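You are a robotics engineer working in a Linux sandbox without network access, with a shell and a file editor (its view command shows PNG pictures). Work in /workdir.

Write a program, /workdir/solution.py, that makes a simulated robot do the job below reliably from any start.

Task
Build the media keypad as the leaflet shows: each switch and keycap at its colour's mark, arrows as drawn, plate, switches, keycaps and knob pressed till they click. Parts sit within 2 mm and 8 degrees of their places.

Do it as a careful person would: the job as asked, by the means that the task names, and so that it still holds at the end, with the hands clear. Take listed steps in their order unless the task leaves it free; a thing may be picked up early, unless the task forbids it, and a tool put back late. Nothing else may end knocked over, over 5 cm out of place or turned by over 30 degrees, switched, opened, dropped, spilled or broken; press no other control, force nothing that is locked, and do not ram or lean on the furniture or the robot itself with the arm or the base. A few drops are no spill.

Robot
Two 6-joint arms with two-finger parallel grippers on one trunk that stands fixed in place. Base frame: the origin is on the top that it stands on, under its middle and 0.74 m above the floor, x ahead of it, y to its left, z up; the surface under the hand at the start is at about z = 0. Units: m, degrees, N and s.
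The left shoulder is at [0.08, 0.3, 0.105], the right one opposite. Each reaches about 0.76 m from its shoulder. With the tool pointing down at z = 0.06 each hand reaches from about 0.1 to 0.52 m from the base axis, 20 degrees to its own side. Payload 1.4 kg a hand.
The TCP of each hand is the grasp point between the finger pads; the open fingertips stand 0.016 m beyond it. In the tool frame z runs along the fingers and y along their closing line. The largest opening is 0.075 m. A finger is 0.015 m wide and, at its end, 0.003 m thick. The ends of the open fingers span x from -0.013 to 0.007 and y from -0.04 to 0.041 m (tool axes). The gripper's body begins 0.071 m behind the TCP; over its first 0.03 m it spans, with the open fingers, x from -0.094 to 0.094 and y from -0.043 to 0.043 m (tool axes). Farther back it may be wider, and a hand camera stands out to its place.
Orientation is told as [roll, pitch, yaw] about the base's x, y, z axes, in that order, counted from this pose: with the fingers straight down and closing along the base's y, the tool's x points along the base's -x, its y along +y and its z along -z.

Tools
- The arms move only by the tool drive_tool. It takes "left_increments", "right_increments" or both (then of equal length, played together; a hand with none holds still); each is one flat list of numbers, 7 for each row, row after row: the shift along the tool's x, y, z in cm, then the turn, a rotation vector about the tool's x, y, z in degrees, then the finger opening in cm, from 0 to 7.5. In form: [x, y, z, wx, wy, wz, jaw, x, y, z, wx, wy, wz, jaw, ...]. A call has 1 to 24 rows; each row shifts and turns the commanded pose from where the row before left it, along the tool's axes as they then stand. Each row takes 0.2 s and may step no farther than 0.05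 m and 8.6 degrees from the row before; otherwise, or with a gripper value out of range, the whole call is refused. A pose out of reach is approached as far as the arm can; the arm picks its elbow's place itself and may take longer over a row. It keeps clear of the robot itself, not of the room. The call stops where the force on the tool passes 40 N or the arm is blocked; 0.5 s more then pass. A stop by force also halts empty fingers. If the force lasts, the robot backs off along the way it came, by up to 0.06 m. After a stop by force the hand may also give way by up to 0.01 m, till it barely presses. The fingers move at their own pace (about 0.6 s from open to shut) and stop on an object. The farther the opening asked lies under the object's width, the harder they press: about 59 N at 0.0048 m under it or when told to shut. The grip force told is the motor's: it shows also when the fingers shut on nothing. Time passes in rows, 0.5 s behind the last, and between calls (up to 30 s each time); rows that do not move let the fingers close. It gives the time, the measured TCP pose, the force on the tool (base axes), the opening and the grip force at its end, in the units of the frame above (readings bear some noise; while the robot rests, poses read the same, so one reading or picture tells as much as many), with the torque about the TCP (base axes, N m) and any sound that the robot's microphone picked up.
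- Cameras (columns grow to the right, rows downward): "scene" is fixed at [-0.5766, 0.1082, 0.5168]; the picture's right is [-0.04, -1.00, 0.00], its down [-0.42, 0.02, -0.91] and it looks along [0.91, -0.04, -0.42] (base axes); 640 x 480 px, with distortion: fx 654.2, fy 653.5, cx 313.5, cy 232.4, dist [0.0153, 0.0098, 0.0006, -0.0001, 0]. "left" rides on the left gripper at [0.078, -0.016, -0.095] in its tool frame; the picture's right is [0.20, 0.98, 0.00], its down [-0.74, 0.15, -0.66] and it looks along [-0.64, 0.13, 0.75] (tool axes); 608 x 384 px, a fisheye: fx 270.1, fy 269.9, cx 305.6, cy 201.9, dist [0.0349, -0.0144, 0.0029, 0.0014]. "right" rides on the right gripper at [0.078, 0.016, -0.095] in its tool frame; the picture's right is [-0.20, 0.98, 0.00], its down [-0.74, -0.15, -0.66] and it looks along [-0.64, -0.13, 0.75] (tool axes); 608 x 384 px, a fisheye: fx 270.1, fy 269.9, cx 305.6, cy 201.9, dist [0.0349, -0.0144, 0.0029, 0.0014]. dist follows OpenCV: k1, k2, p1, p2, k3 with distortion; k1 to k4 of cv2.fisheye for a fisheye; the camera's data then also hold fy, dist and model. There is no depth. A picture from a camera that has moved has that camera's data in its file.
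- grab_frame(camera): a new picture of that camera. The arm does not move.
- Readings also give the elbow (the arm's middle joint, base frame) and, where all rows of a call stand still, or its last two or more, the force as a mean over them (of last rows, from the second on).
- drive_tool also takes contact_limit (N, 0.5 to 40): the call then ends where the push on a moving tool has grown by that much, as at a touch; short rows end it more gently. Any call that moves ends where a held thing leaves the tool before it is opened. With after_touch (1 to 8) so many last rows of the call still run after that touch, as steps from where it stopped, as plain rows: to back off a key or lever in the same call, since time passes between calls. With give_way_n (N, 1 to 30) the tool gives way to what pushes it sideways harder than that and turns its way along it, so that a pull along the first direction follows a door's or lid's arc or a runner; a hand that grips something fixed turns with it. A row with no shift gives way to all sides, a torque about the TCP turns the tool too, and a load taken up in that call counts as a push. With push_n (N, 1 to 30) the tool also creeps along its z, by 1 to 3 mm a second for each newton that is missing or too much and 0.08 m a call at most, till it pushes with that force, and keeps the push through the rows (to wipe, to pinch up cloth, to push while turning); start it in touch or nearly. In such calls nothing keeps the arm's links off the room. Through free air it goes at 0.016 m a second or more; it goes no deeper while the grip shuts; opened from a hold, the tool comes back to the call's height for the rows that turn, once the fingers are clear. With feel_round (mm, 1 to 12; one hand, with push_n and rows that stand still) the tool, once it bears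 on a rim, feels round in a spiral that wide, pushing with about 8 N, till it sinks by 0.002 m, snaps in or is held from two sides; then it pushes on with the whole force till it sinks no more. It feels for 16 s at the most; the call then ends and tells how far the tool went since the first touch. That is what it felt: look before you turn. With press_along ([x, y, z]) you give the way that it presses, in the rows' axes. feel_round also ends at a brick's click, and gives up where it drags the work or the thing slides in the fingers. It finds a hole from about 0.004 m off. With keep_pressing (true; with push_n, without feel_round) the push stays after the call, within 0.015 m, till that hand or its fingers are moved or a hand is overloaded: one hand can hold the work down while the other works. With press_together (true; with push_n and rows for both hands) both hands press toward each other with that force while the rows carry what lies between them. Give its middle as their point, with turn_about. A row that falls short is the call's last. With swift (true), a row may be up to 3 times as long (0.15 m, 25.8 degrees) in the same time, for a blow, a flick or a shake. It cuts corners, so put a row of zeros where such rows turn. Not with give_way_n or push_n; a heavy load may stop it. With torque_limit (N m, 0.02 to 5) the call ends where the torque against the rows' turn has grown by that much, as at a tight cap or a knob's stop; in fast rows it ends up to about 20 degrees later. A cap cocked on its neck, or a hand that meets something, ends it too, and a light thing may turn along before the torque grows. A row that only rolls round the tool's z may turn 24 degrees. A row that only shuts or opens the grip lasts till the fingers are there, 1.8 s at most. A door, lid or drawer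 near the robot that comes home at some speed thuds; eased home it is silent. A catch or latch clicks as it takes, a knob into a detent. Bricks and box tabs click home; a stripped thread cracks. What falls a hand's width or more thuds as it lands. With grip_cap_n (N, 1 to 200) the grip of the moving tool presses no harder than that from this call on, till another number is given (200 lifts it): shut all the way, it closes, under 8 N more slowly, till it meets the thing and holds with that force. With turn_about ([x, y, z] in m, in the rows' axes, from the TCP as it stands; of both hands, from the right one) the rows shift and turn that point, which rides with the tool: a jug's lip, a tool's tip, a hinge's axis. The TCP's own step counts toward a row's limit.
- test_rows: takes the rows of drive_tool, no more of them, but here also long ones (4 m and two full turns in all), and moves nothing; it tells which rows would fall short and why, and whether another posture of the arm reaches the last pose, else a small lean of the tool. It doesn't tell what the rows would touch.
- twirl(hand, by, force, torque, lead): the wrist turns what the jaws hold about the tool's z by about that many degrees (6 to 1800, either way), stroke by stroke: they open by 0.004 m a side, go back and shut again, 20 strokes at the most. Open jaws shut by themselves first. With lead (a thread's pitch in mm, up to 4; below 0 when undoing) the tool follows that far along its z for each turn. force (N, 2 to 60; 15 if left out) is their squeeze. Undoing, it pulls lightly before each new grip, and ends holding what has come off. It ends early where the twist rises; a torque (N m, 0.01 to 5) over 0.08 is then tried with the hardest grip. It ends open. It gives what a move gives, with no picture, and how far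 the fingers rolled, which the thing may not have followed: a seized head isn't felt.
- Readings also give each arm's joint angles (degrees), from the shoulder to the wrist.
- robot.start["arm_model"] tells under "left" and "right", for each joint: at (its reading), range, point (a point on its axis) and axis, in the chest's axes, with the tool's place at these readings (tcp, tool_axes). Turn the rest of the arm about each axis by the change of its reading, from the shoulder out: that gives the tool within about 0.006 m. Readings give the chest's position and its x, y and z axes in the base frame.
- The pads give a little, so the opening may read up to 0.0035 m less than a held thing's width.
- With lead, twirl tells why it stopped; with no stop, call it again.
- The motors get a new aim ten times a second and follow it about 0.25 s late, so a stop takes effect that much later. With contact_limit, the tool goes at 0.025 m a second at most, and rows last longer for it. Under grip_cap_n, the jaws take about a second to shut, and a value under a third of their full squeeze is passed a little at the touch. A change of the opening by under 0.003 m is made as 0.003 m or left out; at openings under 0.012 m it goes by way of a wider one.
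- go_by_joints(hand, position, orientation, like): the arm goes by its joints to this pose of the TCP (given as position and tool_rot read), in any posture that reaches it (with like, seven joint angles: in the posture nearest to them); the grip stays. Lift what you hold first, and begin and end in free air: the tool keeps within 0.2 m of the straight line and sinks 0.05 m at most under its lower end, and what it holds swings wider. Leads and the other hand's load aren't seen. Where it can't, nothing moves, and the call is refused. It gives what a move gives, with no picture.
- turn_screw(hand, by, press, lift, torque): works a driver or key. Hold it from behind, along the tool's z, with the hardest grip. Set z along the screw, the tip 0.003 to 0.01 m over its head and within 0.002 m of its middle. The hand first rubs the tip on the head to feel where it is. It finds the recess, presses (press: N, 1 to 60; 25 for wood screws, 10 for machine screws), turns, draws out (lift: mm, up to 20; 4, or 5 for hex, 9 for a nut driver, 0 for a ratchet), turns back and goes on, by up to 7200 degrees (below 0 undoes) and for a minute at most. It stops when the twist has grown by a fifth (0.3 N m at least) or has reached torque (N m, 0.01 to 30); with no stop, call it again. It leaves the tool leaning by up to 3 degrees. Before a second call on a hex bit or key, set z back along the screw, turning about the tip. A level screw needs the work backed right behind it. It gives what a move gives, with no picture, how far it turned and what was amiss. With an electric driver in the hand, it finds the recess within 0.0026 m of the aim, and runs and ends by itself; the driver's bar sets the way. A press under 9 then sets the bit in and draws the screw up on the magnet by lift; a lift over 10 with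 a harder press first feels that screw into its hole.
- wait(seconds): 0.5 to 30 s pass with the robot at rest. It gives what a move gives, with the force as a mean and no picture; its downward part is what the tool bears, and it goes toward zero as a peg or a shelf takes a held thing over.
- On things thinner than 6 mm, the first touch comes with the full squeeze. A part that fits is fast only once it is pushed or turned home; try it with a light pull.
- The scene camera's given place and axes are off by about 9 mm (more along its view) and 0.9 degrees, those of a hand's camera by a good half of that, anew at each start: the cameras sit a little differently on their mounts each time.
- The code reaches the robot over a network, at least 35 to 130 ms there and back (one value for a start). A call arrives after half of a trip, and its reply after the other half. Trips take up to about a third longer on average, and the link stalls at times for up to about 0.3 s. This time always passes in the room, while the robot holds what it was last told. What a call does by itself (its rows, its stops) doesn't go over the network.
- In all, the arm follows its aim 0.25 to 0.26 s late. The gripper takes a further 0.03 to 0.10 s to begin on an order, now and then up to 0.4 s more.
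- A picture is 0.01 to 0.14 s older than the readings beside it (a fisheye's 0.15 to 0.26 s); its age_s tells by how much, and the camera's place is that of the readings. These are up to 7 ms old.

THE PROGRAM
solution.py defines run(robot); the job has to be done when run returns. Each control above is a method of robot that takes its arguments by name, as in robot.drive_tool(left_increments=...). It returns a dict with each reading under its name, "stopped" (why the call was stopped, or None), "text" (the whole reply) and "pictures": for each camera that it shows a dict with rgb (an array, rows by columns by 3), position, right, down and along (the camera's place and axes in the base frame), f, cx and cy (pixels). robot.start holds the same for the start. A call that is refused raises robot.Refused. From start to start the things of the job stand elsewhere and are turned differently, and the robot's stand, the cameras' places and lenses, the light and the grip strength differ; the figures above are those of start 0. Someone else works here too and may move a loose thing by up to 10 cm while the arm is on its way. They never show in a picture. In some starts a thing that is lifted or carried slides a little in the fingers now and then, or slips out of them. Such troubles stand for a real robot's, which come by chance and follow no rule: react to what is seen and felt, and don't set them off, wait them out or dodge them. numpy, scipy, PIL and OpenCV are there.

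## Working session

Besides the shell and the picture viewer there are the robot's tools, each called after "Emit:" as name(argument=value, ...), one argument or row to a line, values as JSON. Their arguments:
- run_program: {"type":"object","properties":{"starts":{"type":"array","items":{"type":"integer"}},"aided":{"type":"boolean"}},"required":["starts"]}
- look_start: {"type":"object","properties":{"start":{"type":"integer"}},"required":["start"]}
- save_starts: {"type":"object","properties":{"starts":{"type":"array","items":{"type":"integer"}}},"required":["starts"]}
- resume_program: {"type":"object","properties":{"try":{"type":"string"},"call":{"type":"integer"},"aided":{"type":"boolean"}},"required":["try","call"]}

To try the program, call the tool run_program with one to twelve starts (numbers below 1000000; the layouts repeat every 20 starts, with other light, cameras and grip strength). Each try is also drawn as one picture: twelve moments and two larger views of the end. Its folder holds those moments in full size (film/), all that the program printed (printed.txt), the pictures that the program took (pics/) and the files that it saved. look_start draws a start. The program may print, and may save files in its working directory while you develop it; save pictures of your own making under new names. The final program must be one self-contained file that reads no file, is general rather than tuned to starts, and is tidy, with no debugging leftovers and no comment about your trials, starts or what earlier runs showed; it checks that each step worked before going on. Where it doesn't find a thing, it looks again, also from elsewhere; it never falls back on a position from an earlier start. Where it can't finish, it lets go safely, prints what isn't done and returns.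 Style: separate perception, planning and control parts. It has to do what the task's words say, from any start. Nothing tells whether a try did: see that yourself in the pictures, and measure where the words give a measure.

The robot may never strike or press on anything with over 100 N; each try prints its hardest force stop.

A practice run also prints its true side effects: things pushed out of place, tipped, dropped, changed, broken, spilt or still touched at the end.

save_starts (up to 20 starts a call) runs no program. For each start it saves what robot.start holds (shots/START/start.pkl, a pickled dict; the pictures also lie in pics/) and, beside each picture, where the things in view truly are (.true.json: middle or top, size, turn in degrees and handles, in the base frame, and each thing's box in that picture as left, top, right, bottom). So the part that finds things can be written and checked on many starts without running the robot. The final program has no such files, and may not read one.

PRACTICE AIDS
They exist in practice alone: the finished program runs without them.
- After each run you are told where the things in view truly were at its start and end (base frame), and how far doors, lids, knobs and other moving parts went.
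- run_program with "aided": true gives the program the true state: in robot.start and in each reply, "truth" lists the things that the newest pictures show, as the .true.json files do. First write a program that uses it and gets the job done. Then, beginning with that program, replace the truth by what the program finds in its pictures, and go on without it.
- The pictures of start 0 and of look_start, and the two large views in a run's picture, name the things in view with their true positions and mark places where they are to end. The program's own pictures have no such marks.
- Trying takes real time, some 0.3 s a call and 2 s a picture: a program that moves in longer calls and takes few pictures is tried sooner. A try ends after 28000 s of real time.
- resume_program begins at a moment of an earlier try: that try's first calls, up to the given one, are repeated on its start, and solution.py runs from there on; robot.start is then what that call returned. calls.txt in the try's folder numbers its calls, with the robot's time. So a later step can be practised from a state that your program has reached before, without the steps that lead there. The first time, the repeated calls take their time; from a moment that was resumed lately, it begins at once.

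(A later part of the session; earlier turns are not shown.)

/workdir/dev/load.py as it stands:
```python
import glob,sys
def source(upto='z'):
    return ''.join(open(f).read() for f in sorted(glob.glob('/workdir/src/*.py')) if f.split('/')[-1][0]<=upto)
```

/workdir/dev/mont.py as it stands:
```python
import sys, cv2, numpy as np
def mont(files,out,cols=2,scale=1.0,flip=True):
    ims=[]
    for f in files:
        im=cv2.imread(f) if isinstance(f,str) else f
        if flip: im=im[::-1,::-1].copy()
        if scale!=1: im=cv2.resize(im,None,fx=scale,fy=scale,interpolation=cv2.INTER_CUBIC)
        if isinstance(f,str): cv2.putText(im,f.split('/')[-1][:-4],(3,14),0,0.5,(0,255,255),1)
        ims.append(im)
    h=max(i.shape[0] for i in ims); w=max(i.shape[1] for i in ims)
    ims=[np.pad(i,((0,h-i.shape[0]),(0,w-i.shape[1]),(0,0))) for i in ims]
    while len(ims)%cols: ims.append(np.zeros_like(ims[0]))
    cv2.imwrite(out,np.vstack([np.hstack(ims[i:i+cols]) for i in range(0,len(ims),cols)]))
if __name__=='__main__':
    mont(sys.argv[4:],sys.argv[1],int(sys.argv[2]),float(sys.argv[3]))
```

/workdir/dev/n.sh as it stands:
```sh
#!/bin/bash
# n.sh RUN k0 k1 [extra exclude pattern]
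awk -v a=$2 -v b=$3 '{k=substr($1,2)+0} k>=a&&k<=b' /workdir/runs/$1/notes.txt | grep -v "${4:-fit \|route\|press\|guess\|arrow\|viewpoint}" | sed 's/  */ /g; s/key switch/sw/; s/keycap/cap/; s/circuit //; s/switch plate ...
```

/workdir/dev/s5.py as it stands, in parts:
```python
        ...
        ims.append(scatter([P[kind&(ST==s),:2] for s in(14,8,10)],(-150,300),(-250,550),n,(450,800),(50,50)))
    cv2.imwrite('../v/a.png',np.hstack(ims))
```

```bash
cd /workdir; dev/n.sh 023_start82 0 2000 "fit \|route\|press\|guess\|arrow\|viewpoint\|FOUND" | grep -n "red sw\|HITCH\|board\|plate" | head -70; echo; dev/n.sh 023_start105 0 300 "fit \|route\|press\|guess\|arrow\|viewpoint\|FOUND" | head -40
```

```text
4:[51 83] leg board left cost 2.26 0.01 tilt 0.0 to [317.62 135.65 15.42] SEAT
5:[71 106] GRIP board 10.8 [-1.26 -0.02 0.52]
6:[74 109] HELD board 10.8 [-1.3 0.1 0.7 0.4 0.2 -0.1]
7:[74 109] leg board left cost 2.27 0.0 tilt 0.45 to [318.26 135.41 15.42] SEAT
8:[98 143] TRY board [0. 0.] True [-1.7 0.7 2.6 0.1 1.4 0. ] F [-1.8 1.7 2.6]
9:[107 150] SEATED board (True, False) [-0.3 0. 0.5 1.2 -0.3 0. ] [318. 135. 25.] yaw -65 tilt 0
10:[107 150] leg plate left cost 20.76 2.19 tilt 15.0 to [210. 320. 0.1] STOPOVER
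11:[123 172] GRIP plate 51.1 [-0.1 0.57 -0.31]
12:[126 174] HELD plate 51.1 [-0.1 -0.1 -0.8 0.2 0.2 0.1]
13:[126 174] leg plate left cost 19.58 0.0 tilt 15.18 to [210. 320. 0.1] STOPOVER
14:[137 191] leg plate left cost 0.07 0.0 tilt 0.0 to [318.31 134.79 17.01] SEAT
15:[158 218] GRIP plate 51.1 [ 1.84 -0.32 0.64]
16:[161 221] HELD plate 51.1 [-0.1 -0.1 0.6 0.6 -0.5 -0.2]
17:[161 221] leg plate left cost 0.1 0.0 tilt 0.78 to [318.18 134.87 17.01] SEAT
18:[185 254] TRY plate [0. 0.] False [ 0.8 0.3 7.2 -0.1 0.2 0.1] F [-0.5 1.3 5.4]
19:[193 262] TRY plate [0. 0.] False [ 0.6 0.3 7.2 -0.3 0.7 0.1] F [-0.9 0.7 5.1]
20:[203 271] TRY plate [1.6 0. ] False [ 2.2 -0.1 7.1 -0.8 0.7 0.1] F [-0.7 1.3 5.2]
21:[221 289] TRY plate [0. 1.6] False [ 0.5 2.5 7.1 -0.2 0.5 0.1] F [-0.3 0.9 5. ]
22:[242 313] TRY plate [-1.6 0. ] True [-1.9 -0.3 2. -0.2 0.5 0. ] F [-1.6 0.8 1.5]
24:[253 324] SEATED plate (True, True) [-1.8 -0.4 1. 0.3 0.3 0.1] [318. 135. 19.] yaw -65 tilt 0
25:[263 345] leg red sw right cost 18.05 0.01 tilt 0.0 to [300. -10. 0.] STOPOVER
26:[278 366] GRIP red sw 13.3 [ 0.11 0.59 -0.24]
27:[281 368] HELD red sw 13.3 [-0.1 -0.4 0.2 1.4 -0.2 0.2]
28:[281 368] leg red sw right cost 18.02 0.0 tilt 1.42 to [270. 30. 0.] STOPOVER
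29:[292 386] leg red sw left cost 5.68 0.55 tilt 30.0 to [290.8 193.39 14.56] SEAT
30:[307 407] GRIP red sw 14.3 [ 0.09 0.41 -0.52]
31:[310 410] HELD red sw 14.3 [-1.1 -0.2 -0.8 1.5 0. 0.3]
32:[310 410] leg red sw left cost 5.66 0.0 tilt 30.05 to [290.97 193.71 14.49] SEAT
33:[324 427] TRY red sw [0. 0.] True [-0.6 -0.1 2.9 -0.6 1.3 0.1] F [-3.1 0.4 5.9]
34:[337 442] TRY red sw [0. 0.] True [-1. -0.3 3.1 -0.7 1.2 -0.2] F [-2.2 1.6 4.2]
35:[355 462] TRY red sw [0.9 0. ] True [-0.5 0.8 3.1 -0.9 1.3 -0.3] F [-2.2 2. 4.3]
36:[372 481] TRY red sw [0. 0.9] True [-1.7 -0.3 2.7 -1. 1. 0. ] F [-1.3 0.8 6. ]
37:[385 496] TRY red sw [-0.9 0. ] True [-0.3 -0.9 2.6 -0.7 1.2 0.3] F [-0.3 0.8 4.7]
38:[403 516] TRY red sw [-0. -0.9] True [-0.6 0. 2.7 -0.6 1.6 -0.5] F [-1.7 0.2 4.8]
39:[418 533] TRY red sw [1.4 0. ] True [-1.3 1.4 2.7 -0.3 1.5 -0.4] F [-2.6 1.6 5.8]
40:[435 552] TRY red sw [0.7 1.2] True [-1.8 0.7 2.2 -0.3 1.1 -0.2] F [-2.2 0.3 4. ]
41:[446 564] TRY red sw [-0.7 1.2] True [-1.4 0.1 2. -0.3 1.4 -0. ] F [-1.2 2.2 4.2]
42:[464 585] TRY red sw [-1.4 0. ] False [-0.1 -1.3 5.3 -0.8 1.1 -0. ] F [-2.4 1.9 6.7]
43:[471 592] TRY red sw [-0.7 -1.2] True [ 1.2 0. 2.4 -0.5 1.5 0.2] F [-0.8 -0.4 6.7]
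44:[487 609] TRY red sw [ 0.7 -1.2] True [ 0.4 0.3 2.3 -0.3 1.5 -0.3] F [-2. 1. 3.9]
45:[493 615] HITCH the red sw does not go in
46:[493 615] leg red sw left cost 5.05 0.0 tilt 28.01 to [290.7 192.95 14.53] SEAT
47:[506 632] TRY red sw [0. 0.] True [-0.6 -0.4 2.4 -1.3 1.5 -0. ] F [-1.9 2.2 5.1]
48:[517 644] TRY red sw [0. 0.] True [-0.6 -0.2 2.6 -1.1 1.3 -0.1] F [-2.2 1.9 5.9]
49:[529 658] TRY red sw [0.9 0. ] True [ 0.5 -0.5 2.7 -1.2 1.5 -0.1] F [-2.9 1.7 6. ]
50:[542 672] TRY red sw [0. 0.9] True [-0.3 0.4 2.8 -1.5 1.2 0.2] F [-2.8 1.5 5.9]
51:[556 688] TRY red sw [-0.9 0. ] True [-1.3 -1.1 3. -1.4 0.7 0. ] F [-2. 0.8 6.1]
52:[571 706] TRY red sw [-0. -0.9] True [-0.1 -1.4 3. -1.4 0.7 -0.1] F [-1.9 2.3 6.5]
53:[584 721] TRY red sw [1.4 0. ] True [ 1.1 -0.3 3. -1.3 0.7 -0. ] F [-1.9 0.7 4.6]
54:[595 733] TRY red sw [0.7 1.2] True [-0.7 -0. 2.7 -1. 1.1 -0.1] F [-3.4 1.3 6.4]
55:[609 750] TRY red sw [-0.7 1.2] True [-1.5 0.8 2.6 -0.9 1.6 -0.1] F [-2.4 1. 4.6]
56:[621 763] TRY red sw [-1.4 0. ] True [-1.8 -0.3 3.2 -1.4 1.2 0.1] F [-3.8 0.9 6.7]
57:[632 776] TRY red sw [-0.7 -1.2] True [-1.3 -1.4 3.3 -0.8 1.3 0.3] F [-2.5 0.7 7. ]
58:[643 788] TRY red sw [ 0.7 -1.2] True [ 0. -1.8 3.2 -1.3 0.3 -0.2] F [-3.6 0.5 5.8]
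59:[649 796] HITCH the red sw does not go in
60:[649 796] leg red sw left cost 20.15 0.0 tilt 28.63 to [300. -10. 0.] STOPOVER
61:[661 812] leg red sw left cost 1.56 1.52 tilt 0.0 to [291.17 193.09 14.48] SEAT
62:[675 827] GRIP red sw 14.5 [ 0.12 -0.32 -0.85]
63:[678 830] HELD red sw 14.3 [-0. 0. -0.8 -0.2 -1.1 0.4]
64:[678 830] leg red sw left cost 0.5 0.0 tilt 1.15 to [291.01 193.19 14.47] SEAT
65:[692 845] TRY red sw [0. 0.] True [-0.3 -0.3 2.9 -0.8 1. 0.1] F [ 0.5 -0.3 4.8]
66:[713 867] TRY red sw [0. 0.] True [-1. -0.1 3.3 -0.3 1.7 -0.1] F [-0.4 -1. 4.9]
67:[722 875] HITCH the red sw has turned in the fingers
68:[722 875] leg red sw left cost 18.63 0.0 tilt 6.26 to [300. -10. 0.] STOPOVER
69:[734 893] leg red sw left cost 0.05 0.01 tilt 0.0 to [290.29 193.76 14.49] SEAT
70:[747 907] GRIP red sw 14.3 [ 0.26 -0.1 0.55]
71:[750 910] HELD red sw 14.3 [-0.5 0.1 0.4 -0.1 -2.4 0. ]
72:[750 910] leg red sw left cost 0.34 0.0 tilt 2.39 to [290.09 192.77 14.48] SEAT
73:[765 927] TRY red sw [0. 0.] True [-0.9 -0.7 2.9 -2.1 0.9 -0.4] F [-1.3 1. 3.4]
74:[776 938] TRY red sw [0. 0.] True [-0.5 -0.1 1.8 -3.3 0.6 0.1] F [-0.9 0.3 2.7]

[4 4] LEAFLET (array([667., 365.]), 13, 'centre', array([760., 386.])) 7.41 | true None
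[26 42] LEAFLET (array([ 509., -119.]), -3, 'centre', array([ 604., -124.])) 11.12 | true None
[47 77] LEAFLET (array([538., -83.]), 1, 'centre', array([634., -83.])) 38.86 | true [ 617. -113. 133.] yaw -92 tilt 0
[47 77] leg board right cost 104.61 103.53 tilt 0.0 to [ 361.39 -165.51 15.38] SEAT
[63 96] GRIP board 10.5 [0.26 1.31 0.07]
[66 98] HELD board 10.5 [ 0.4 -0. 0.7 -0.2 0.3 0.7]
[66 98] leg board right cost 1.01 0.0 tilt 0.31 to [ 363.35 -164.19 15.36] SEAT
[91 130] TRY board [0. 0.] False [-2. 0.3 9.7 1.9 -0.2 0. ] F [-2.5 -0.4 5.8]
[100 138] TRY board [0. 0.] False [-3.2 -0.2 9. 1.1 -0.6 -0.2] F [-1.8 0.8 6.3]
[106 144] TRY board [1.6 0. ] False [ 0.6 0.5 9.4 0.9 -0.3 -0.1] F [-3.2 -0.5 7.9]
[117 156] TRY board [0. 1.6] False [-0.7 2.2 9.6 0.1 -0.1 -0.1] F [-1.9 -0.8 8. ]
[124 163] TRY board [-1.6 0. ] False [-4.8 0.4 9. 0.8 -0.3 -0.2] F [-1.6 -0.6 7.5]
[136 176] TRY board [-0. -1.6] False [-1.6 -0.7 9.1 1. -0.5 -0.2] F [-2.6 -0.8 6.2]
[142 183] TRY board [2.6 0. ] False [ 0.8 0.8 9.4 1.1 -0.5 -0.1] F [-2.7 0. 6.5]
[150 191] TRY board [1.3 2.2] False [ 0.5 2. 9.4 0.9 -0.3 0. ] F [-2.7 -0.8 8. ]
[159 200] TRY board [-1.3 2.2] False [-4.6 2.7 9.5 0.4 -0. -0. ] F [-1.9 -0.1 5.1]
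[166 208] TRY board [-2.6 0. ] False [-5.7 0.4 9. 0.5 -0.5 0.2] F [-2.1 -0.2 7.2]
[181 222] TRY board [-1.3 -2.2] True [-1.6 -3.9 3.8 0.3 -1.2 0.2] F [-1.5 -1.1 3.1]
[189 231] TRY board [ 1.3 -2.2] False [ 0.1 -2.1 9.5 0.4 0.2 -0. ] F [-3.1 0.2 8.1]
[191 233] HITCH the board does not go in
[191 233] leg board right cost 8.02 0.0 tilt 3.71 to [ 358.41 -172.96 12.55] SEAT
[214 262] TRY board [0. 0.] True [ 0.1 0.2 2.1 1.5 -0.8 0. ] F [-3.7 -0.6 2. ]
[223 270] SEATED board (True, False) [0.1 0.5 0.7 1.1 0. 0. ] [ 352. -171. 25.] yaw -170 tilt 0
[223 270] leg plate right cost 3.34 1.97 tilt 15.0 to [ 355.17 -174.5 15.15] SEAT
[239 287] GRIP plate 51.1 [ 0.72 -0.11 0.71]
[242 289] HELD plate 51.1 [-0.3 -0.1 0.3 0.9 -0.2 -0.1]
[242 289] leg plate right cost 1.36 0.0 tilt 14.79 to [ 355.07 -174.54 15.18] SEAT
[270 322] TRY plate [0. 0.] True [ 1.3 0.3 2.1 0.6 -1.4 0.1] F [-2.1 -1.2 1.7]
[275 327] TEXT None heard: snap
[281 333] SEATED plate (True, True) [1.2 0.2 0.3 0. 0. 0.1] [ 352. -171. 19.] yaw -170 tilt 0
[281 333] leg red sw right cost 0.08 0.0 tilt 0.0 to [ 418.82 -164.65 12.65] SEAT
[294 348] GRIP red sw 13.3 [ 0.41 -0.24 0.29]
[297 350] HELD red sw 13.3 [-0.4 -0.2 0.7 0.9 -2. -0.1]
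[297 350] leg red sw right cost 0.01 0.0 tilt 2.15 to [ 418.49 -164.66 12.61] SEAT
```

```bash
cd /workdir; dev/n.sh 023_start82 686 800 "fit \|route\|guess\|arrow\|viewpoint\|FOUND" | head -70; cat dev/pk.py; grep -n "def note_try" -A14 dev/hooks.py; python dev/sw.py 023 "key switch" | tail -30
```

```text
[692 845] TRY red sw [0. 0.] True [-0.3 -0.3 2.9 -0.8 1. 0.1] F [ 0.5 -0.3 4.8]
[693 846] press 6.0 [-0.3 0.6 7.2] 0
[694 847] press 9.7 [ 1.1 -0.3 11.8] 0
[695 848] press 13.4 [-0.1 -0.5 15.8] 0
[696 849] press 17.1 [ 1.2 -1.6 19. ] 0
[697 850] press 20.8 [-0.9 -1.1 20.2] 0
[713 867] TRY red sw [0. 0.] True [-1. -0.1 3.3 -0.3 1.7 -0.1] F [-0.4 -1. 4.9]
[714 868] press 6.0 [0. 0.5 6.5] 0
[715 869] press 9.7 [-0.1 0.1 10.5] 0
[716 870] press 13.4 [ 0.1 -0.2 14.9] 0
[717 871] press 17.1 [-0.1 0. 17.4] 0
[718 872] press 20.8 [-0.7 -0.6 20.9] 0
[722 875] HITCH the red sw has turned in the fingers
[722 875] leg red sw left cost 18.63 0.0 tilt 6.26 to [300. -10. 0.] STOPOVER
[734 893] leg red sw left cost 0.05 0.01 tilt 0.0 to [290.29 193.76 14.49] SEAT
[747 907] GRIP red sw 14.3 [ 0.26 -0.1 0.55]
[750 910] HELD red sw 14.3 [-0.5 0.1 0.4 -0.1 -2.4 0. ]
[750 910] leg red sw left cost 0.34 0.0 tilt 2.39 to [290.09 192.77 14.48] SEAT
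[765 927] TRY red sw [0. 0.] True [-0.9 -0.7 2.9 -2.1 0.9 -0.4] F [-1.3 1. 3.4]
[766 928] press 6.0 [-0.5 0.3 6.5] 0
[767 929] press 9.7 [ 1.4 -0.4 11.1] 0
[768 930] press 13.4 [ 0.1 0.7 15.4] 0
[769 931] press 17.1 [ 0. -0.3 17.4] 0
[770 932] press 20.8 [ 0.9 0.4 22.7] 0
[776 938] TRY red sw [0. 0.] True [-0.5 -0.1 1.8 -3.3 0.6 0.1] F [-0.9 0.3 2.7]
[777 939] press 6.0 [0.8 0. 5. ] 0
[778 940] press 9.7 [ 0.1 0. 11.7] 0
[779 941] press 13.4 [-0.1 -0.8 15.9] 0
[780 942] press 17.1 [-1.3 -0.6 18.5] 0
[781 944] press 20.8 [-1.2 0. 21.9] 0
[789 950] SEATED red sw (True, False) [-0. -0.1 -0.6 -1.2 3.9 -0.7] [291. 193. 24.] yaw -66 tilt 0
[800 963] press 6.0 [0.9 0.7 8. ] 0
"""pictures of calls: python pk.py RUN cols scale k1 k2 ..."""
import sys,pickle,cv2,numpy as np
from mont import mont
L=pickle.load(open(f'/workdir/runs/{sys.argv[1]}/rec.pkl','rb')); ims=[]
for k in map(int,sys.argv[4:]):
    for c,p in L[k][2]['pictures'].items():
        im=cv2.imdecode(p['rgb'],-1)[:,:,::-1]
        if c=='scene': continue
        im=im[::-1,::-1].copy(); cv2.putText(im,f'{k} {c}',(3,14),0,.5,(0,255,255),1); ims.append(im)
mont(ims,'/workdir/v/a.png',int(sys.argv[2]),float(sys.argv[3]),flip=False)
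59:def note_try(job,leg,part,offset,entered): note('TRY',part.name,offset.round(1),entered,tw(twist_between(leg.seat,inverse(job.keypad.pose)@part.pose)),'F',leg.arm.force)
60-def note_seated(part,seen,miss): note('SEATED',part.name,seen,tw(miss),tr(part.name))
61-ARROWS=[]
62-def note_arrow(part,distance,facing,scores):
63-    ARROWS.append((part.name,distance,facing,scores)); note('   arrow',part.name,'d%.0f f%.2f'%(distance,facing),np.round(scores,2))
64-def note_leaflet(l,best): note('LEAFLET',l.frame is not None and (l.frame[:2,3].round(),round(yaw_of(l.frame)),'centre',apply(l.frame,(96,0,0))[:2].round()),best,'| true',tr('leaflet'))
05 [379 green key switch gz-0.1 H(1.3 -0.5 0.4) t30 STOP t0
81 [173 red key switch gz-0.1 H(-1.0 0.9 -1.4) t29 T(0.1 0.7 3.5) T(1.5 0.5 0.3) p10! (True, True) 0
82 [278 red key switch gz-0.2 H(-0.1 0.2 -0.2) t1 STOP t30
82 [307 red key switch gz-0.5 H(-1.1 -0.8 0.0) t30 T(-0.6 -0.1 2.9) p21 T(-1.0 -0.3 3.1) p21 T(-0.5 0.8 3.1) p21 T(-1.7 -0.3 2.7) p21 T(-0.3 -0.9 2.6) p21 T(-0.6 0.0 2.7) p21 T(-1.3 1.4 2.7) p21 T(-1.8 0.7 2.2) p21 T(-1.4 0.1 2.0) p21 T(-0.1 -1.3 5.3) T(1.2 0.0 2.4) p21 T(0.4 0.3 2.3) p21 HITCH T(-0.6 -0.4 2.4) p21 T(-0.6 -0.2 2.6) p21 T(0.5 -0.5 2.7) p21 T(-0.3 0.4 2.8) p21 T(-1.3 -1.1 3.0) p21 T(-0.1 -1.4 3.0) p21 T(1.1 -0.3 3.0) p21 T(-0.7 -0.0 2.7) p21 T(-1.5 0.8 2.6) p21 T(-1.8 -0.3 3.2) p21 T(-1.3 -1.4 3.3) p21 T(0.0 -1.8 3.2) p21 HITCH
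82 [675 red key switch gz-0.8 H(-0.0 -0.8 -1.1) t1 T(-0.3 -0.3 2.9) p21 T(-1.0 -0.1 3.3) p21 HITCH
82 [747 red key switch gz0.6 H(-0.5 0.4 -2.4) t2 T(-0.9 -0.7 2.9) p21 T(-0.5 -0.1 1.8) p21 (True, False) 0 p10! (True, True) 0
82 [861 green key switch gz-0.7 H(-1.2 -0.6 0.1) t30 T(-0.3 -0.8 2.9) p21 T(-0.3 -0.1 3.0) p21 T(0.7 0.9 3.2) p21 T(-1.3 0.1 3.6) p21 T(0.2 -0.3 3.5) T(0.7 -0.3 3.5) T(-0.3 0.9 3.7) T(-1.8 0.4 3.7) p21 T(-1.4 -0.4 3.7) T(-0.1 -1.9 3.9) T(1.7 -0.0 2.5) p21 (True, False) 0 p10! (True, True) 0
82 [1083purple key switch gz-0.7 H(-1.0 0.1 -0.9) t1 T(0.1 -0.5 -0.1) p21 (True, False) 0 p6! (True, True) 0
87 [357 blue key switch gz0.1 H(0.2 0.8 0.4) t15 T(-0.6 -0.9 3.5) T(0.2 0.3 -0.2) p10! (True, True) 0
87 [419 purple key switch gz2.5 H(0.6 3.0 -1.4) t14 T(0.3 -1.2 3.5) T(0.1 0.3 -0.2) p6! (True, True) 0
89 [178 red key switch gz0.1 H(-1.4 0.8 -2.0) t2 T(0.2 0.7 0.3) p6! (True, True) 0 HITCH
89 [279 green key switch gz-0.2 H(-1.0 0.3 -1.7) t2 T(1.0 -1.3 3.8) T(0.6 1.0 2.8) p6! (True, True) 0
89 [376 purple key switch gz-1.9 H(-0.7 -2.4 -1.1) t1 STOP t0
90 [335 purple key switch gz1.9 H(-2.2 1.9 -13.1) t7 STOP t0
91 [228 yellow key switch gz0.2 H(-0.1 0.1 -0.4) t0 T(-0.9 -0.4 -0.1) p21 (True, False) 20 HITCH
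91 [298 yellow key switch gz2.0 H(0.0 1.0 1.8) t13 STOP t30 HITCH
91 [330 yellow key switch gz-0.6 H(0.0 -0.5 0.2) t30 T(-0.1 0.3 3.6) T(0.8 0.6 0.2) p6! (True, True) 0
91 [431 blue key switch gz-0.4 H(-1.2 -0.4 -2.4) t7 STOP t0
91 [508 purple key switch gz0.4 H(-0.1 1.2 -0.2) t15 T(-1.1 0.3 3.1) p21 T(-0.8 0.4 3.1) p21 T(-0.3 -0.0 3.1) p21 T(0.1 -1.0 3.1) p21 T(1.7 0.1 4.2) T(-0.9 0.8 3.8) T(-1.7 -0.2 3.6) T(0.1 -1.6 3.2) p21 T(1.9 -1.4 4.1) T(0.3 0.6 2.7) p17! (True, True) 0
93 [241 green key switch gz-0.1 H(-0.7 0.2 1.0) t74 STOP t120 STOP
93 [354 green key switch gz-0.3 H(-0.0 -1.0 0.5) t120 STOP t60 STOP HITCH
93 [395 green key switch gz-0.3 H(-1.2 0.8 0.5) t89 STOP t30
96 [191 red key switch gz-0.0 H(-0.9 0.1 -2.6) t12 HITCH T(0.9 0.1 3.7) T(-0.3 -0.5 1.9) p6! (True, True) 0 HITCH
96 [277 yellow key switch gz-0.3 H(-0.9 1.6 2.8) t27 STOP t0
98 [246 green key switch gz11.0 HITCH
99 [213 red key switch gz-0.6 H(-2.4 0.8 -2.6) t12 T(-1.7 1.2 1.9) p21 HITCH HITCH HITCH
99 [299 red key switch gz-0.8 H(0.1 -0.6 -0.7) t16 STOP t15
99 [412 green key switch gz-0.3 H(-1.2 0.8 -1.8) t13 T(-1.5 0.4 2.0) p21 T(-0.9 0.4 2.1) p21 T(-1.8 0.1 2.6) p21 T(-1.1 -0.1 2.7) p21 HITCH
99 [604 purple key switch gz-0.8 H(-0.6 -0.2 2.4) t4 T(-1.2 0.3 2.6) p21 T(-1.0 0.0 2.6) p21 T(-2.4 -0.2 2.9) p21 T(-0.7 -0.9 2.8) p21 T(0.0 -0.3 -0.2) p21 (True, False) 0 p6! (True, True) 0
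```

```bash
cd /workdir; dev/n.sh 023_start82 310 345 "route\|guess\|arrow\|viewpoint\|FOUND\|press"; dev/n.sh 023_start82 678 722 "route\|guess\|arrow\|viewpoint\|FOUND\|press"; cat dev/again.py
```

```text
[310 410] fit red sw len 128 sup 0.87 like 0.00 m 5.8 
[310 410] fit case len 606 sup 0.79 like 0.00 m 4.2 
[310 410] fit case len 606 sup 0.78 like 0.00 m 0.9 r0.13
[310 410] fit blue sw len 147 sup 0.95 like 0.00 m 6.3 
[310 410] fit purple sw len 88 sup 0.86 like 0.00 m 1.3 
[310 410] fit yellow cap len 132 sup 0.99 like 0.00 m 1.1 
[310 410] fit volume knob len 32 sup 1.00 like 0.00 m 2.5 
[310 410] HELD red sw 14.3 [-1.1 -0.2 -0.8 1.5 0. 0.3]
[310 410] leg red sw left cost 5.66 0.0 tilt 30.05 to [290.97 193.71 14.49] SEAT
[314 417] fit red sw len 124 sup 0.84 like 0.00 m 5.2 
[314 417] fit case len 1197 sup 0.94 like 0.00 m 6.5 
[317 419] fit red sw len 125 sup 0.77 like 0.00 m 3.7 
[317 419] fit red sw len 122 sup 0.83 like 0.00 m 5.6 r0.13
[317 419] fit case len 1181 sup 0.94 like 0.00 m 2.5 
[320 421] fit red sw len 109 sup 0.83 like 0.00 m 1.6 
[320 421] fit case len 1104 sup 0.92 like 0.00 m 1.8 
[324 427] TRY red sw [0. 0.] True [-0.6 -0.1 2.9 -0.6 1.3 0.1] F [-3.1 0.4 5.9]
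[333 436] fit red sw len 109 sup 0.73 like 0.00 m 0.6 
[333 436] fit red sw len 120 sup 0.67 like 0.00 m 2.6 r0.13
[333 436] fit red sw len 75 sup 0.47 like 0.00 m 21.5 r0.20
[333 436] fit red sw len 122 sup 0.69 like 0.00 m 1.8 r0.20
[333 436] fit case len 1109 sup 0.92 like 0.00 m 0.8 
[337 442] TRY red sw [0. 0.] True [-1. -0.3 3.1 -0.7 1.2 -0.2] F [-2.2 1.6 4.2]
[678 830] fit red sw len 117 sup 0.95 like 0.00 m 0.8 
[678 830] fit yellow sw len 74 sup 0.82 like 0.00 m 1.1 
[678 830] fit blue sw len 101 sup 0.91 like 0.00 m 3.7 
[678 830] fit purple sw len 122 sup 0.87 like 0.00 m 2.5 
[678 830] fit yellow cap len 92 sup 0.96 like 0.00 m 0.7 
[678 830] fit volume knob len 59 sup 0.96 like 0.00 m 0.9 
[678 830] HELD red sw 14.3 [-0. 0. -0.8 -0.2 -1.1 0.4]
[678 830] leg red sw left cost 0.5 0.0 tilt 1.15 to [291.01 193.19 14.47] SEAT
[682 835] fit red sw len 105 sup 0.92 like 0.00 m 1.7 
[682 835] fit case len 749 sup 0.94 like 0.00 m 6.9 
[682 835] fit yellow sw len 72 sup 0.87 like 0.00 m 1.5 
[682 835] fit red cap len 130 sup 0.97 like 0.00 m 0.4 
[685 838] fit red sw len 107 sup 0.82 like 0.00 m 3.2 
[685 838] fit case len 681 sup 0.97 like 0.00 m 1.7 
[688 840] fit red sw len 109 sup 0.77 like 0.00 m 1.1 
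[688 840] fit red sw len 114 sup 0.79 like 0.00 m 1.0 r0.13
[688 840] fit case len 614 sup 0.98 like 0.00 m 0.9 
[692 845] TRY red sw [0. 0.] True [-0.3 -0.3 2.9 -0.8 1. 0.1] F [ 0.5 -0.3 4.8]
[701 853] fit red sw len 100 sup 0.93 like 0.00 m 13.0 
[701 853] fit case len 645 sup 0.97 like 0.00 m 1.5 
[704 855] fit red sw len 105 sup 0.90 like 0.00 m 1.8 
[704 855] fit case len 644 sup 0.96 like 0.00 m 5.6 
[713 867] TRY red sw [0. 0.] True [-1. -0.1 3.3 -0.3 1.7 -0.1] F [-0.4 -1. 4.9]
[722 875] fit red sw len 112 sup 0.80 like 0.00 m 7.6 
[722 875] fit red sw len 114 sup 0.87 like 0.00 m 2.9 r0.13
[722 875] fit case len 668 sup 0.96 like 0.00 m 0.7 
[722 875] HITCH the red sw has turned in the fingers
[722 875] leg red sw left cost 18.63 0.0 tilt 6.26 to [300. -10. 0.] STOPOVER
"""replays a recorded run offline: again(run, upto, current=False, quiet=0) -> namespace"""
import pickle,sys,os,cv2,numpy as np
class Stop(BaseException): pass
class Replay:
    offline=True
    class Refused(Exception): pass
    def __init__(s,run,upto=None):
        s.L=pickle.load(open(f'/workdir/runs/{run}/rec.pkl','rb')); s.k=0; s.upto=upto or len(s.L)-1; s.start=s.get(0)
    def get(s,k):
        d=dict(s.L[k][2])
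        if d.get('pictures'): d['pictures']={c:{**p,'rgb':cv2.imdecode(p['rgb'],-1)} for c,p in d['pictures'].items()}
        return d
    def __getattr__(s,name):
        def call(**kw):
            s.k+=1
            if s.k>s.upto: raise Stop()
            if s.L[s.k][0]!=name: print('DIVERGED at',s.k,name,s.L[s.k][0]); raise Stop()
            if 'refused' in s.L[s.k][2]: raise s.Refused(s.L[s.k][2]['refused'])
            return s.get(s.k)
        return call
def again(run,upto=None,current=False,quiet=10**9,patch=None):
    N={'__name__':'x'}; src=open('/workdir/solution.py' if current else f'/workdir/runs/{run}/solution.py').read()
    if patch: src=patch(src)
    open('/tmp/again_src.py','w').write(src)
    exec(compile(src,'/tmp/again_src.py','exec'),N); exec(open('/workdir/dev/dbg.py').read(),N); N['QUIET'][0]=quiet
    try: N['run'](Replay(run,upto))
    except Stop: pass
    return N
def sheet(N,picks,half=(150,100),s=2,cols=3,out='/workdir/v/a.png',dots=True):
    ims=[]
    for k,pat in picks:
        F=[f for f in N['FITS'] if f[0]==k]; mine=[f for f in F if pat in f[1]]
        if not mine: print('no fit',k,pat); continue
        v=mine[0][2]; u,w=v.project(N['apply'](mine[0][3].pose,[0,0,8])).astype(int).clip(0,(607,383))
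        im=N['show'](v,[f[3] for f in (F if dots=='all' else mine)] if dots else [],s,(u-half[0],w-half[1],u+half[0],w+half[1])); cv2.putText(im,f'{k} {mine[0][1]} {mine[0][3].support:.2f}',(3,14),0,.5,(0,255,255),1); ims.append(im)
    N['tile'](ims,out,cols)
if __name__=='__main__':
    picks=eval(sys.argv[2]); N=again(sys.argv[1],max(k for k,_ in picks)); sheet(N,picks,**eval('dict(%s)'%(sys.argv[3] if len(sys.argv)>3 else '')))
```

```bash
cd /workdir; cat src/d_belief.py
```

```text
# ======================================================================================
# Perception: what is believed about the arms and the parts
# ======================================================================================


def tool_pose(position, angles):
    return pose(position, Rotation.from_euler("xyz", angles, degrees=True).as_matrix() @ POINTING_DOWN)


def read_pose(reply, side):
    return tool_pose(np.array(reply[side + "_position"]) * 1000, reply[side + "_tool_rot"])


def read_joints(reply, side, chain):
    """The joint readings, sharpened by the pose reading since both are rounded."""
    joints = np.delete(reply[side + "_joint angles"], 2)
    slopes, trust = chain.slopes(joints), np.linalg.inv(spread(0.06, 0.04))
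    miss = twist_between(chain.tool(joints), read_pose(reply, side))
    return joints + np.linalg.solve(slopes.T @ trust @ slopes + np.eye(6) / 0.03 ** 2, slopes.T @ trust @ miss)


class Belief:
    """One Kalman filter over the arms' errors and the parts' poses. Each member owns a block of it."""

    def __init__(self):
        self.members = []
        self.covariance = np.zeros((0, 0))

    def join(self, member, covariance):
        size = len(self.covariance)
        member.block = np.arange(size, size + len(covariance))
        self.members.append(member)
        self.covariance = np.pad(self.covariance, (0, len(covariance)))
        self.loosen(member.block, covariance)

    def blank(self):
        return np.zeros((6, len(self.covariance)))

    def loosen(self, block, covariance):
        self.covariance[np.ix_(block, block)] += covariance

    def replace(self, block, jacobian, covariance):
        """Makes a block a linear function of the whole state, plus noise."""
        change = np.eye(len(self.covariance))
        change[block] = jacobian
        self.covariance = change @ self.covariance @ change.T
        self.loosen(block, covariance)

    def doubt(self, jacobian):
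        return jacobian @ self.covariance @ jacobian.T

    def learn(self, jacobian, information, gradient):
        """Takes in a measurement of jacobian @ state, given as information and information @ miss."""
        gain = self.covariance @ jacobian.T @ np.linalg.inv(np.eye(len(jacobian)) + information @ self.doubt(jacobian))
        change = gain @ gradient
        self.covariance = self.covariance - gain @ information @ jacobian @ self.covariance
        self.covariance = (self.covariance + self.covariance.T) / 2
        for member in self.members:
            member.correct(change[member.block])


class Hand:
    """Where a hand and its camera truly are, given what the motors read.

    Its state is an offset and a gain for each joint, the play of the swivel, the twist of the
    arm's foot, a wobble for what these leave unexplained near the present posture, and the
    camera's seat on the tool.
    """

    USUAL = np.array([0, 40, 90, 55, 90, 0.0])
    WOBBLE = spread(0.5, 0.15)
    PLAY = 0.15

    def __init__(self, belief, side, start):
        self.belief, self.side, self.chain = belief, side, Chain(side)
        self.joints = read_joints(start, side, self.chain)
        self.opening = start[side + "_grip_width"] * 1000
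        self.fingers = fingers_shape(self.opening)
        picture = start["pictures"][side]
        self.view = View(picture)
        self.seat = inverse(read_pose(start, side)) @ camera_pose(picture)
        self.errors = np.r_[0, 0.6, np.zeros(10), self.PLAY, np.zeros(4), -0.6 * DEG, 0]
        self.wobble = np.zeros(6)
        self.slack = 0.0
        joint_doubt = np.diag(np.r_[1, 0.5, 0.5, 2.5, 2, 2.5, np.full(6, 0.004), 0.02] ** 2)
        belief.join(self, block_diag(joint_doubt, spread(40, 0.6), self.WOBBLE, spread(5, 0.35)))
        self.wobble_block, self.seat_block = self.block[19:25], self.block[25:]
        self._anchor()

    def _anchor(self):
        """However the joints err, the fingertips start out within some millimetres of where they are read."""
        information = np.eye(3) / 3 ** 2
        miss = twist_between(self.pose, self.chain.tool(self.joints))[:3]
        self.belief.learn(self.jacobian()[:3], information, information @ miss)

    def correct(self, change):
        self.errors += change[:19]
        self.wobble += change[19:25]
        self.seat = moved(self.seat, change[25:])

    def read(self, reply):
        before, self.joints = self.joints, read_joints(reply, self.side, self.chain)
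        opening = reply[self.side + "_grip_width"] * 1000
        if abs(opening - self.opening) > 0.15:
            self.opening, self.fingers = opening, fingers_shape(opening)
        distance, angle = gap(self.chain.tool(before), self.chain.tool(self.joints))
        if distance > 0.25 or angle > 0.15:
            self.slack = np.clip(self.slack - (self.joints[0] - before[0]) / self.PLAY, -1, 1)
            keep = np.exp(-0.03 - distance / 200 - angle / 60)
            self.wobble *= keep
            fade = self.belief.blank()
            fade[:, self.wobble_block] = keep * np.eye(6)
            self.belief.replace(self.wobble_block, fade, (1 - keep ** 2) * self.WOBBLE)

    def _foot_error(self, errors):
        return moved(pose(self.chain.foot), errors[13:]) @ pose(-self.chain.foot)

    def _true_pose(self, joints, errors):
        joints = joints + errors[:6] + errors[6:12] * (joints - self.USUAL)
        joints[0] += errors[12] * self.slack
        return moved(self._foot_error(errors) @ self.chain.tool(joints), self.wobble)

    @property
    def pose(self):
        return self._true_pose(self.joints, self.errors)

    @property
    def camera(self):
        return self.pose @ self.seat

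    def tools_at(self, joints):
        """Where the tool would truly be at these readings."""
        return self._foot_error(self.errors) @ self.chain.tool(joints + self.errors[:6] + self.errors[6:12] * (joints - self.USUAL))

    def joints_for(self, tools):
        """What the joints should read for the tool to be truly at a pose."""
        joints = self.chain.joints(inverse(self._foot_error(self.errors)) @ tools)
        return self.USUAL + (joints - self.errors[:6] - self.USUAL) / (1 + self.errors[6:12])

    def joints_near(self, tool, point, free=(0, 1, 2, 3, 4, 5)):
        """The same for a pose close by. With four free joints, only a point's place and the yaw are met."""
        joints, free = self.joints.copy(), list(free)
        rows = [0, 1, 2, 5] if len(free) == 4 else slice(None)
        for _ in range(3):
            miss = twist_between(self._true_pose(joints, self.errors) @ pose(point), tool @ pose(point))
            joints[free] += np.linalg.solve(self.chain.slopes(joints, point)[rows][:, free], miss[rows])
        return joints

    def jacobian(self):
        """The tool's twist per change of the state."""
        here, jacobian = self.pose, self.belief.blank()
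        for index, nudge in zip(self.block, 1e-4 * np.eye(19)):
            jacobian[:, index] = twist_between(here, self._true_pose(self.joints, self.errors + nudge)) / 1e-4
        jacobian[:, self.wobble_block] = np.eye(6)
        return jacobian

    def doubt(self):
        """By how many degrees the tool may be turned from where it is believed to point."""
        return np.sqrt(np.diag(self.belief.doubt(self.jacobian()))[3:].mean()) / DEG

    def riding(self, frame, block):
        """Pose and Jacobian in the room of a frame that rides on the tool."""
        tool = self.pose
        jacobian = carried_twist(tool[:3, :3] @ frame[:3, 3]) @ self.jacobian()
        jacobian[:, block] = twist_axes(tool[:3, :3])
        return tool @ frame, jacobian


def relative(base, other):
    """Pose and Jacobian of one frame in another, from those of both in the room."""
    (base_pose, base_jacobian), (other_pose, other_jacobian) = base, other
    difference = other_jacobian - carried_twist(other_pose[:3, 3] - base_pose[:3, 3]) @ base_jacobian
    return inverse(base_pose) @ other_pose, twist_axes(base_pose[:3, :3].T) @ difference


class Part:
    """A part of the keypad. Its frame is told in the room, or in the tool of the hand that holds it."""

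    def __init__(self, belief, design):
        self.belief, self.design, self.name = belief, design, design.name
        self.frame = self.holder = self.pinch = self.last_seen = None
        self.solids = design.solids
        self.points = np.vstack([solid.vertices for solid in self.solids])
        self.radius = np.linalg.norm(self.points, axis=1).max()
        self.large = self.radius > 50
        self.has_arrow = not self.large and len(design.turns) == 1
        self.votes = np.zeros(4)    # for the quarter turns at which its arrow may point
        self.lenience = 0.0         # how much worse than usual a picture may match it and still be taken for it
        self.tampings = 0
        self.tumbled = False        # whether it has had to be found anew after it was held
        belief.join(self, np.zeros((6, 6)))

    def correct(self, change):
        if self.frame is not None:
            self.frame = moved(self.frame, change)

    @property
    def pose(self):
        return self.holder.pose @ self.frame if self.holder else self.frame

    def contour(self):
        """A coarse grid of points over the box around it."""
        spans = zip(self.points.min(0), self.points.max(0))
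        return np.array(list(itertools.product(*(np.linspace(low, high, int((high - low) / 25) + 2) for low, high in spans))))

    def located(self):
        if self.holder:
            return self.holder.riding(self.frame, self.block)
        jacobian = self.belief.blank()
        jacobian[:, self.block] = np.eye(6)
        return self.frame, jacobian

    def alternatives(self):
        """How it may have moved since it was last seen, the usual first: each a rarity, a frame and a covariance."""
        if not self.holder:
            yield 0, self.frame, np.zeros((6, 6))
            yield 0.13, self.frame, spread((3, 3, 1), (0.5, 0.5, 2) if self.large else (4, 4, 8))
            if self.large:
                yield 0.22, self.frame, spread((14, 14, 3), (1, 1, 5))
            return
        swings = () if self.design.matt else ((0.2, -15), (0.2, 15), (0.22, -30), (0.22, 30))
        for rarity, angle in ((0, 0), (0.13, 0), *swings):
            frame = shift(*TIP) @ turn(Y, angle) @ shift(*-TIP) @ self.frame
            slide = spread((1.8, 0.3, 1.8), (1.5, 6, 1.5)) if rarity else spread((0.15, 0.03, 0.15), (0.1, 0.5, 0.1))
            pivot = carried_twist(frame[:3, 3] - TIP)
            yield rarity, frame, pivot @ slide @ pivot.T

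    def strays(self, frame):
        """Whether a frame in the tool would have the part too far from where it was pinched to be still held."""
        return np.linalg.norm(apply(frame, self.pinch) - TIP) > 5 + self.radius / 8

    def put(self, frame, covariance):
        self.frame, self.holder, self.votes, self.tumbled = frame, None, np.zeros(4), self.pinch is not None
        self.belief.replace(self.block, self.belief.blank(), covariance)

    def _retell(self, change):
        self.frame = self.frame @ change
        if self.holder:
            self.pinch = apply(inverse(change), self.pinch)

    def vote(self, scores):
        """Turns the frame to where most pictures so far have shown the arrow."""
        self.votes += scores
        best = self.votes.argmax()
        self.votes = np.roll(self.votes, -best)
        self._retell(turn(Z, 90 * best))

    def reverse(self):
        """Takes what was believed to be its top for its bottom."""
        self._retell(shift(z=self.points[:, 2].max()) @ turn(X, 180))

    def pass_to(self, hand, covariance):
        """Tells the part in another hand's frame, or in the room's."""
        place = self.located()
        self.frame, jacobian = relative((hand.pose, hand.jacobian()), place) if hand else place
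        self.holder = hand
        self.belief.replace(self.block, jacobian, covariance)

    def grip(self, hand, grasp):
        """Passes the part to a hand whose pads have centred it and squared it up."""
        self.pass_to(hand, spread((0.4, 2, 0.4), (2, 2, 4)))
        self.pinch, self.tampings = apply(grasp, TIP), 0
        miss = twist_between(self.frame, inverse(grasp))
        miss[1] = -apply(self.frame, self.pinch)[1]
        jacobian = self.belief.blank()
        jacobian[:, self.block] = np.eye(6)
        jacobian[1, self.block] = carried_twist(self.frame[:3, :3] @ self.pinch)[1]
        information = np.diag([0, 1 / 0.3, 0, 1 / (1.5 * DEG), 0, 1 / DEG]) ** 2
        self.belief.learn(jacobian, information, information @ miss)

    def loosen(self, shifts, turns):
        self.belief.loosen(self.block, spread(shifts, turns))

    def forget(self):
        self.last_seen, self.frame, self.holder = self.pose[:3, 3], None, None

    def take_on(self, part, frame):
        """Makes a mounted part a piece of this one. A large part covers what lies below, except the pins."""
        if part.large:
            self.solids = [solid.placed(np.eye(4), solid.step if solid.tone == "brass" else None) for solid in self.solids]
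        self.solids = self.solids + [solid.placed(frame, solid.step) for solid in part.solids]
```

```bash
cd /workdir/dev; cat > t_a.py <<'E'
from lead import *
import cv2
L=pickle.load(open('/workdir/runs/023_start82/rec.pkl','rb')); ims=[]
for k in (320,333,688,701,704,722,789):
    p=L[k][2]['pictures']['left']; im=cv2.imdecode(p['rgb'],-1)[:,:,::-1]
    im=im[130:270,215:415][::-1,::-1]
    im=cv2.resize(im,None,fx=3,fy=3,interpolation=cv2.INTER_CUBIC); cv2.putText(im,str(k),(3,14),0,.5,(0,255,255),1); ims.append(im)
ims.append(ims[0]*0); ims.append(ims[0]*0)
cv2.imwrite('../v/a.png',np.vstack([np.hstack(ims[i:i+3]) for i in (0,3,6)]))
E
python t_a.py
```

```text
(no output)
```

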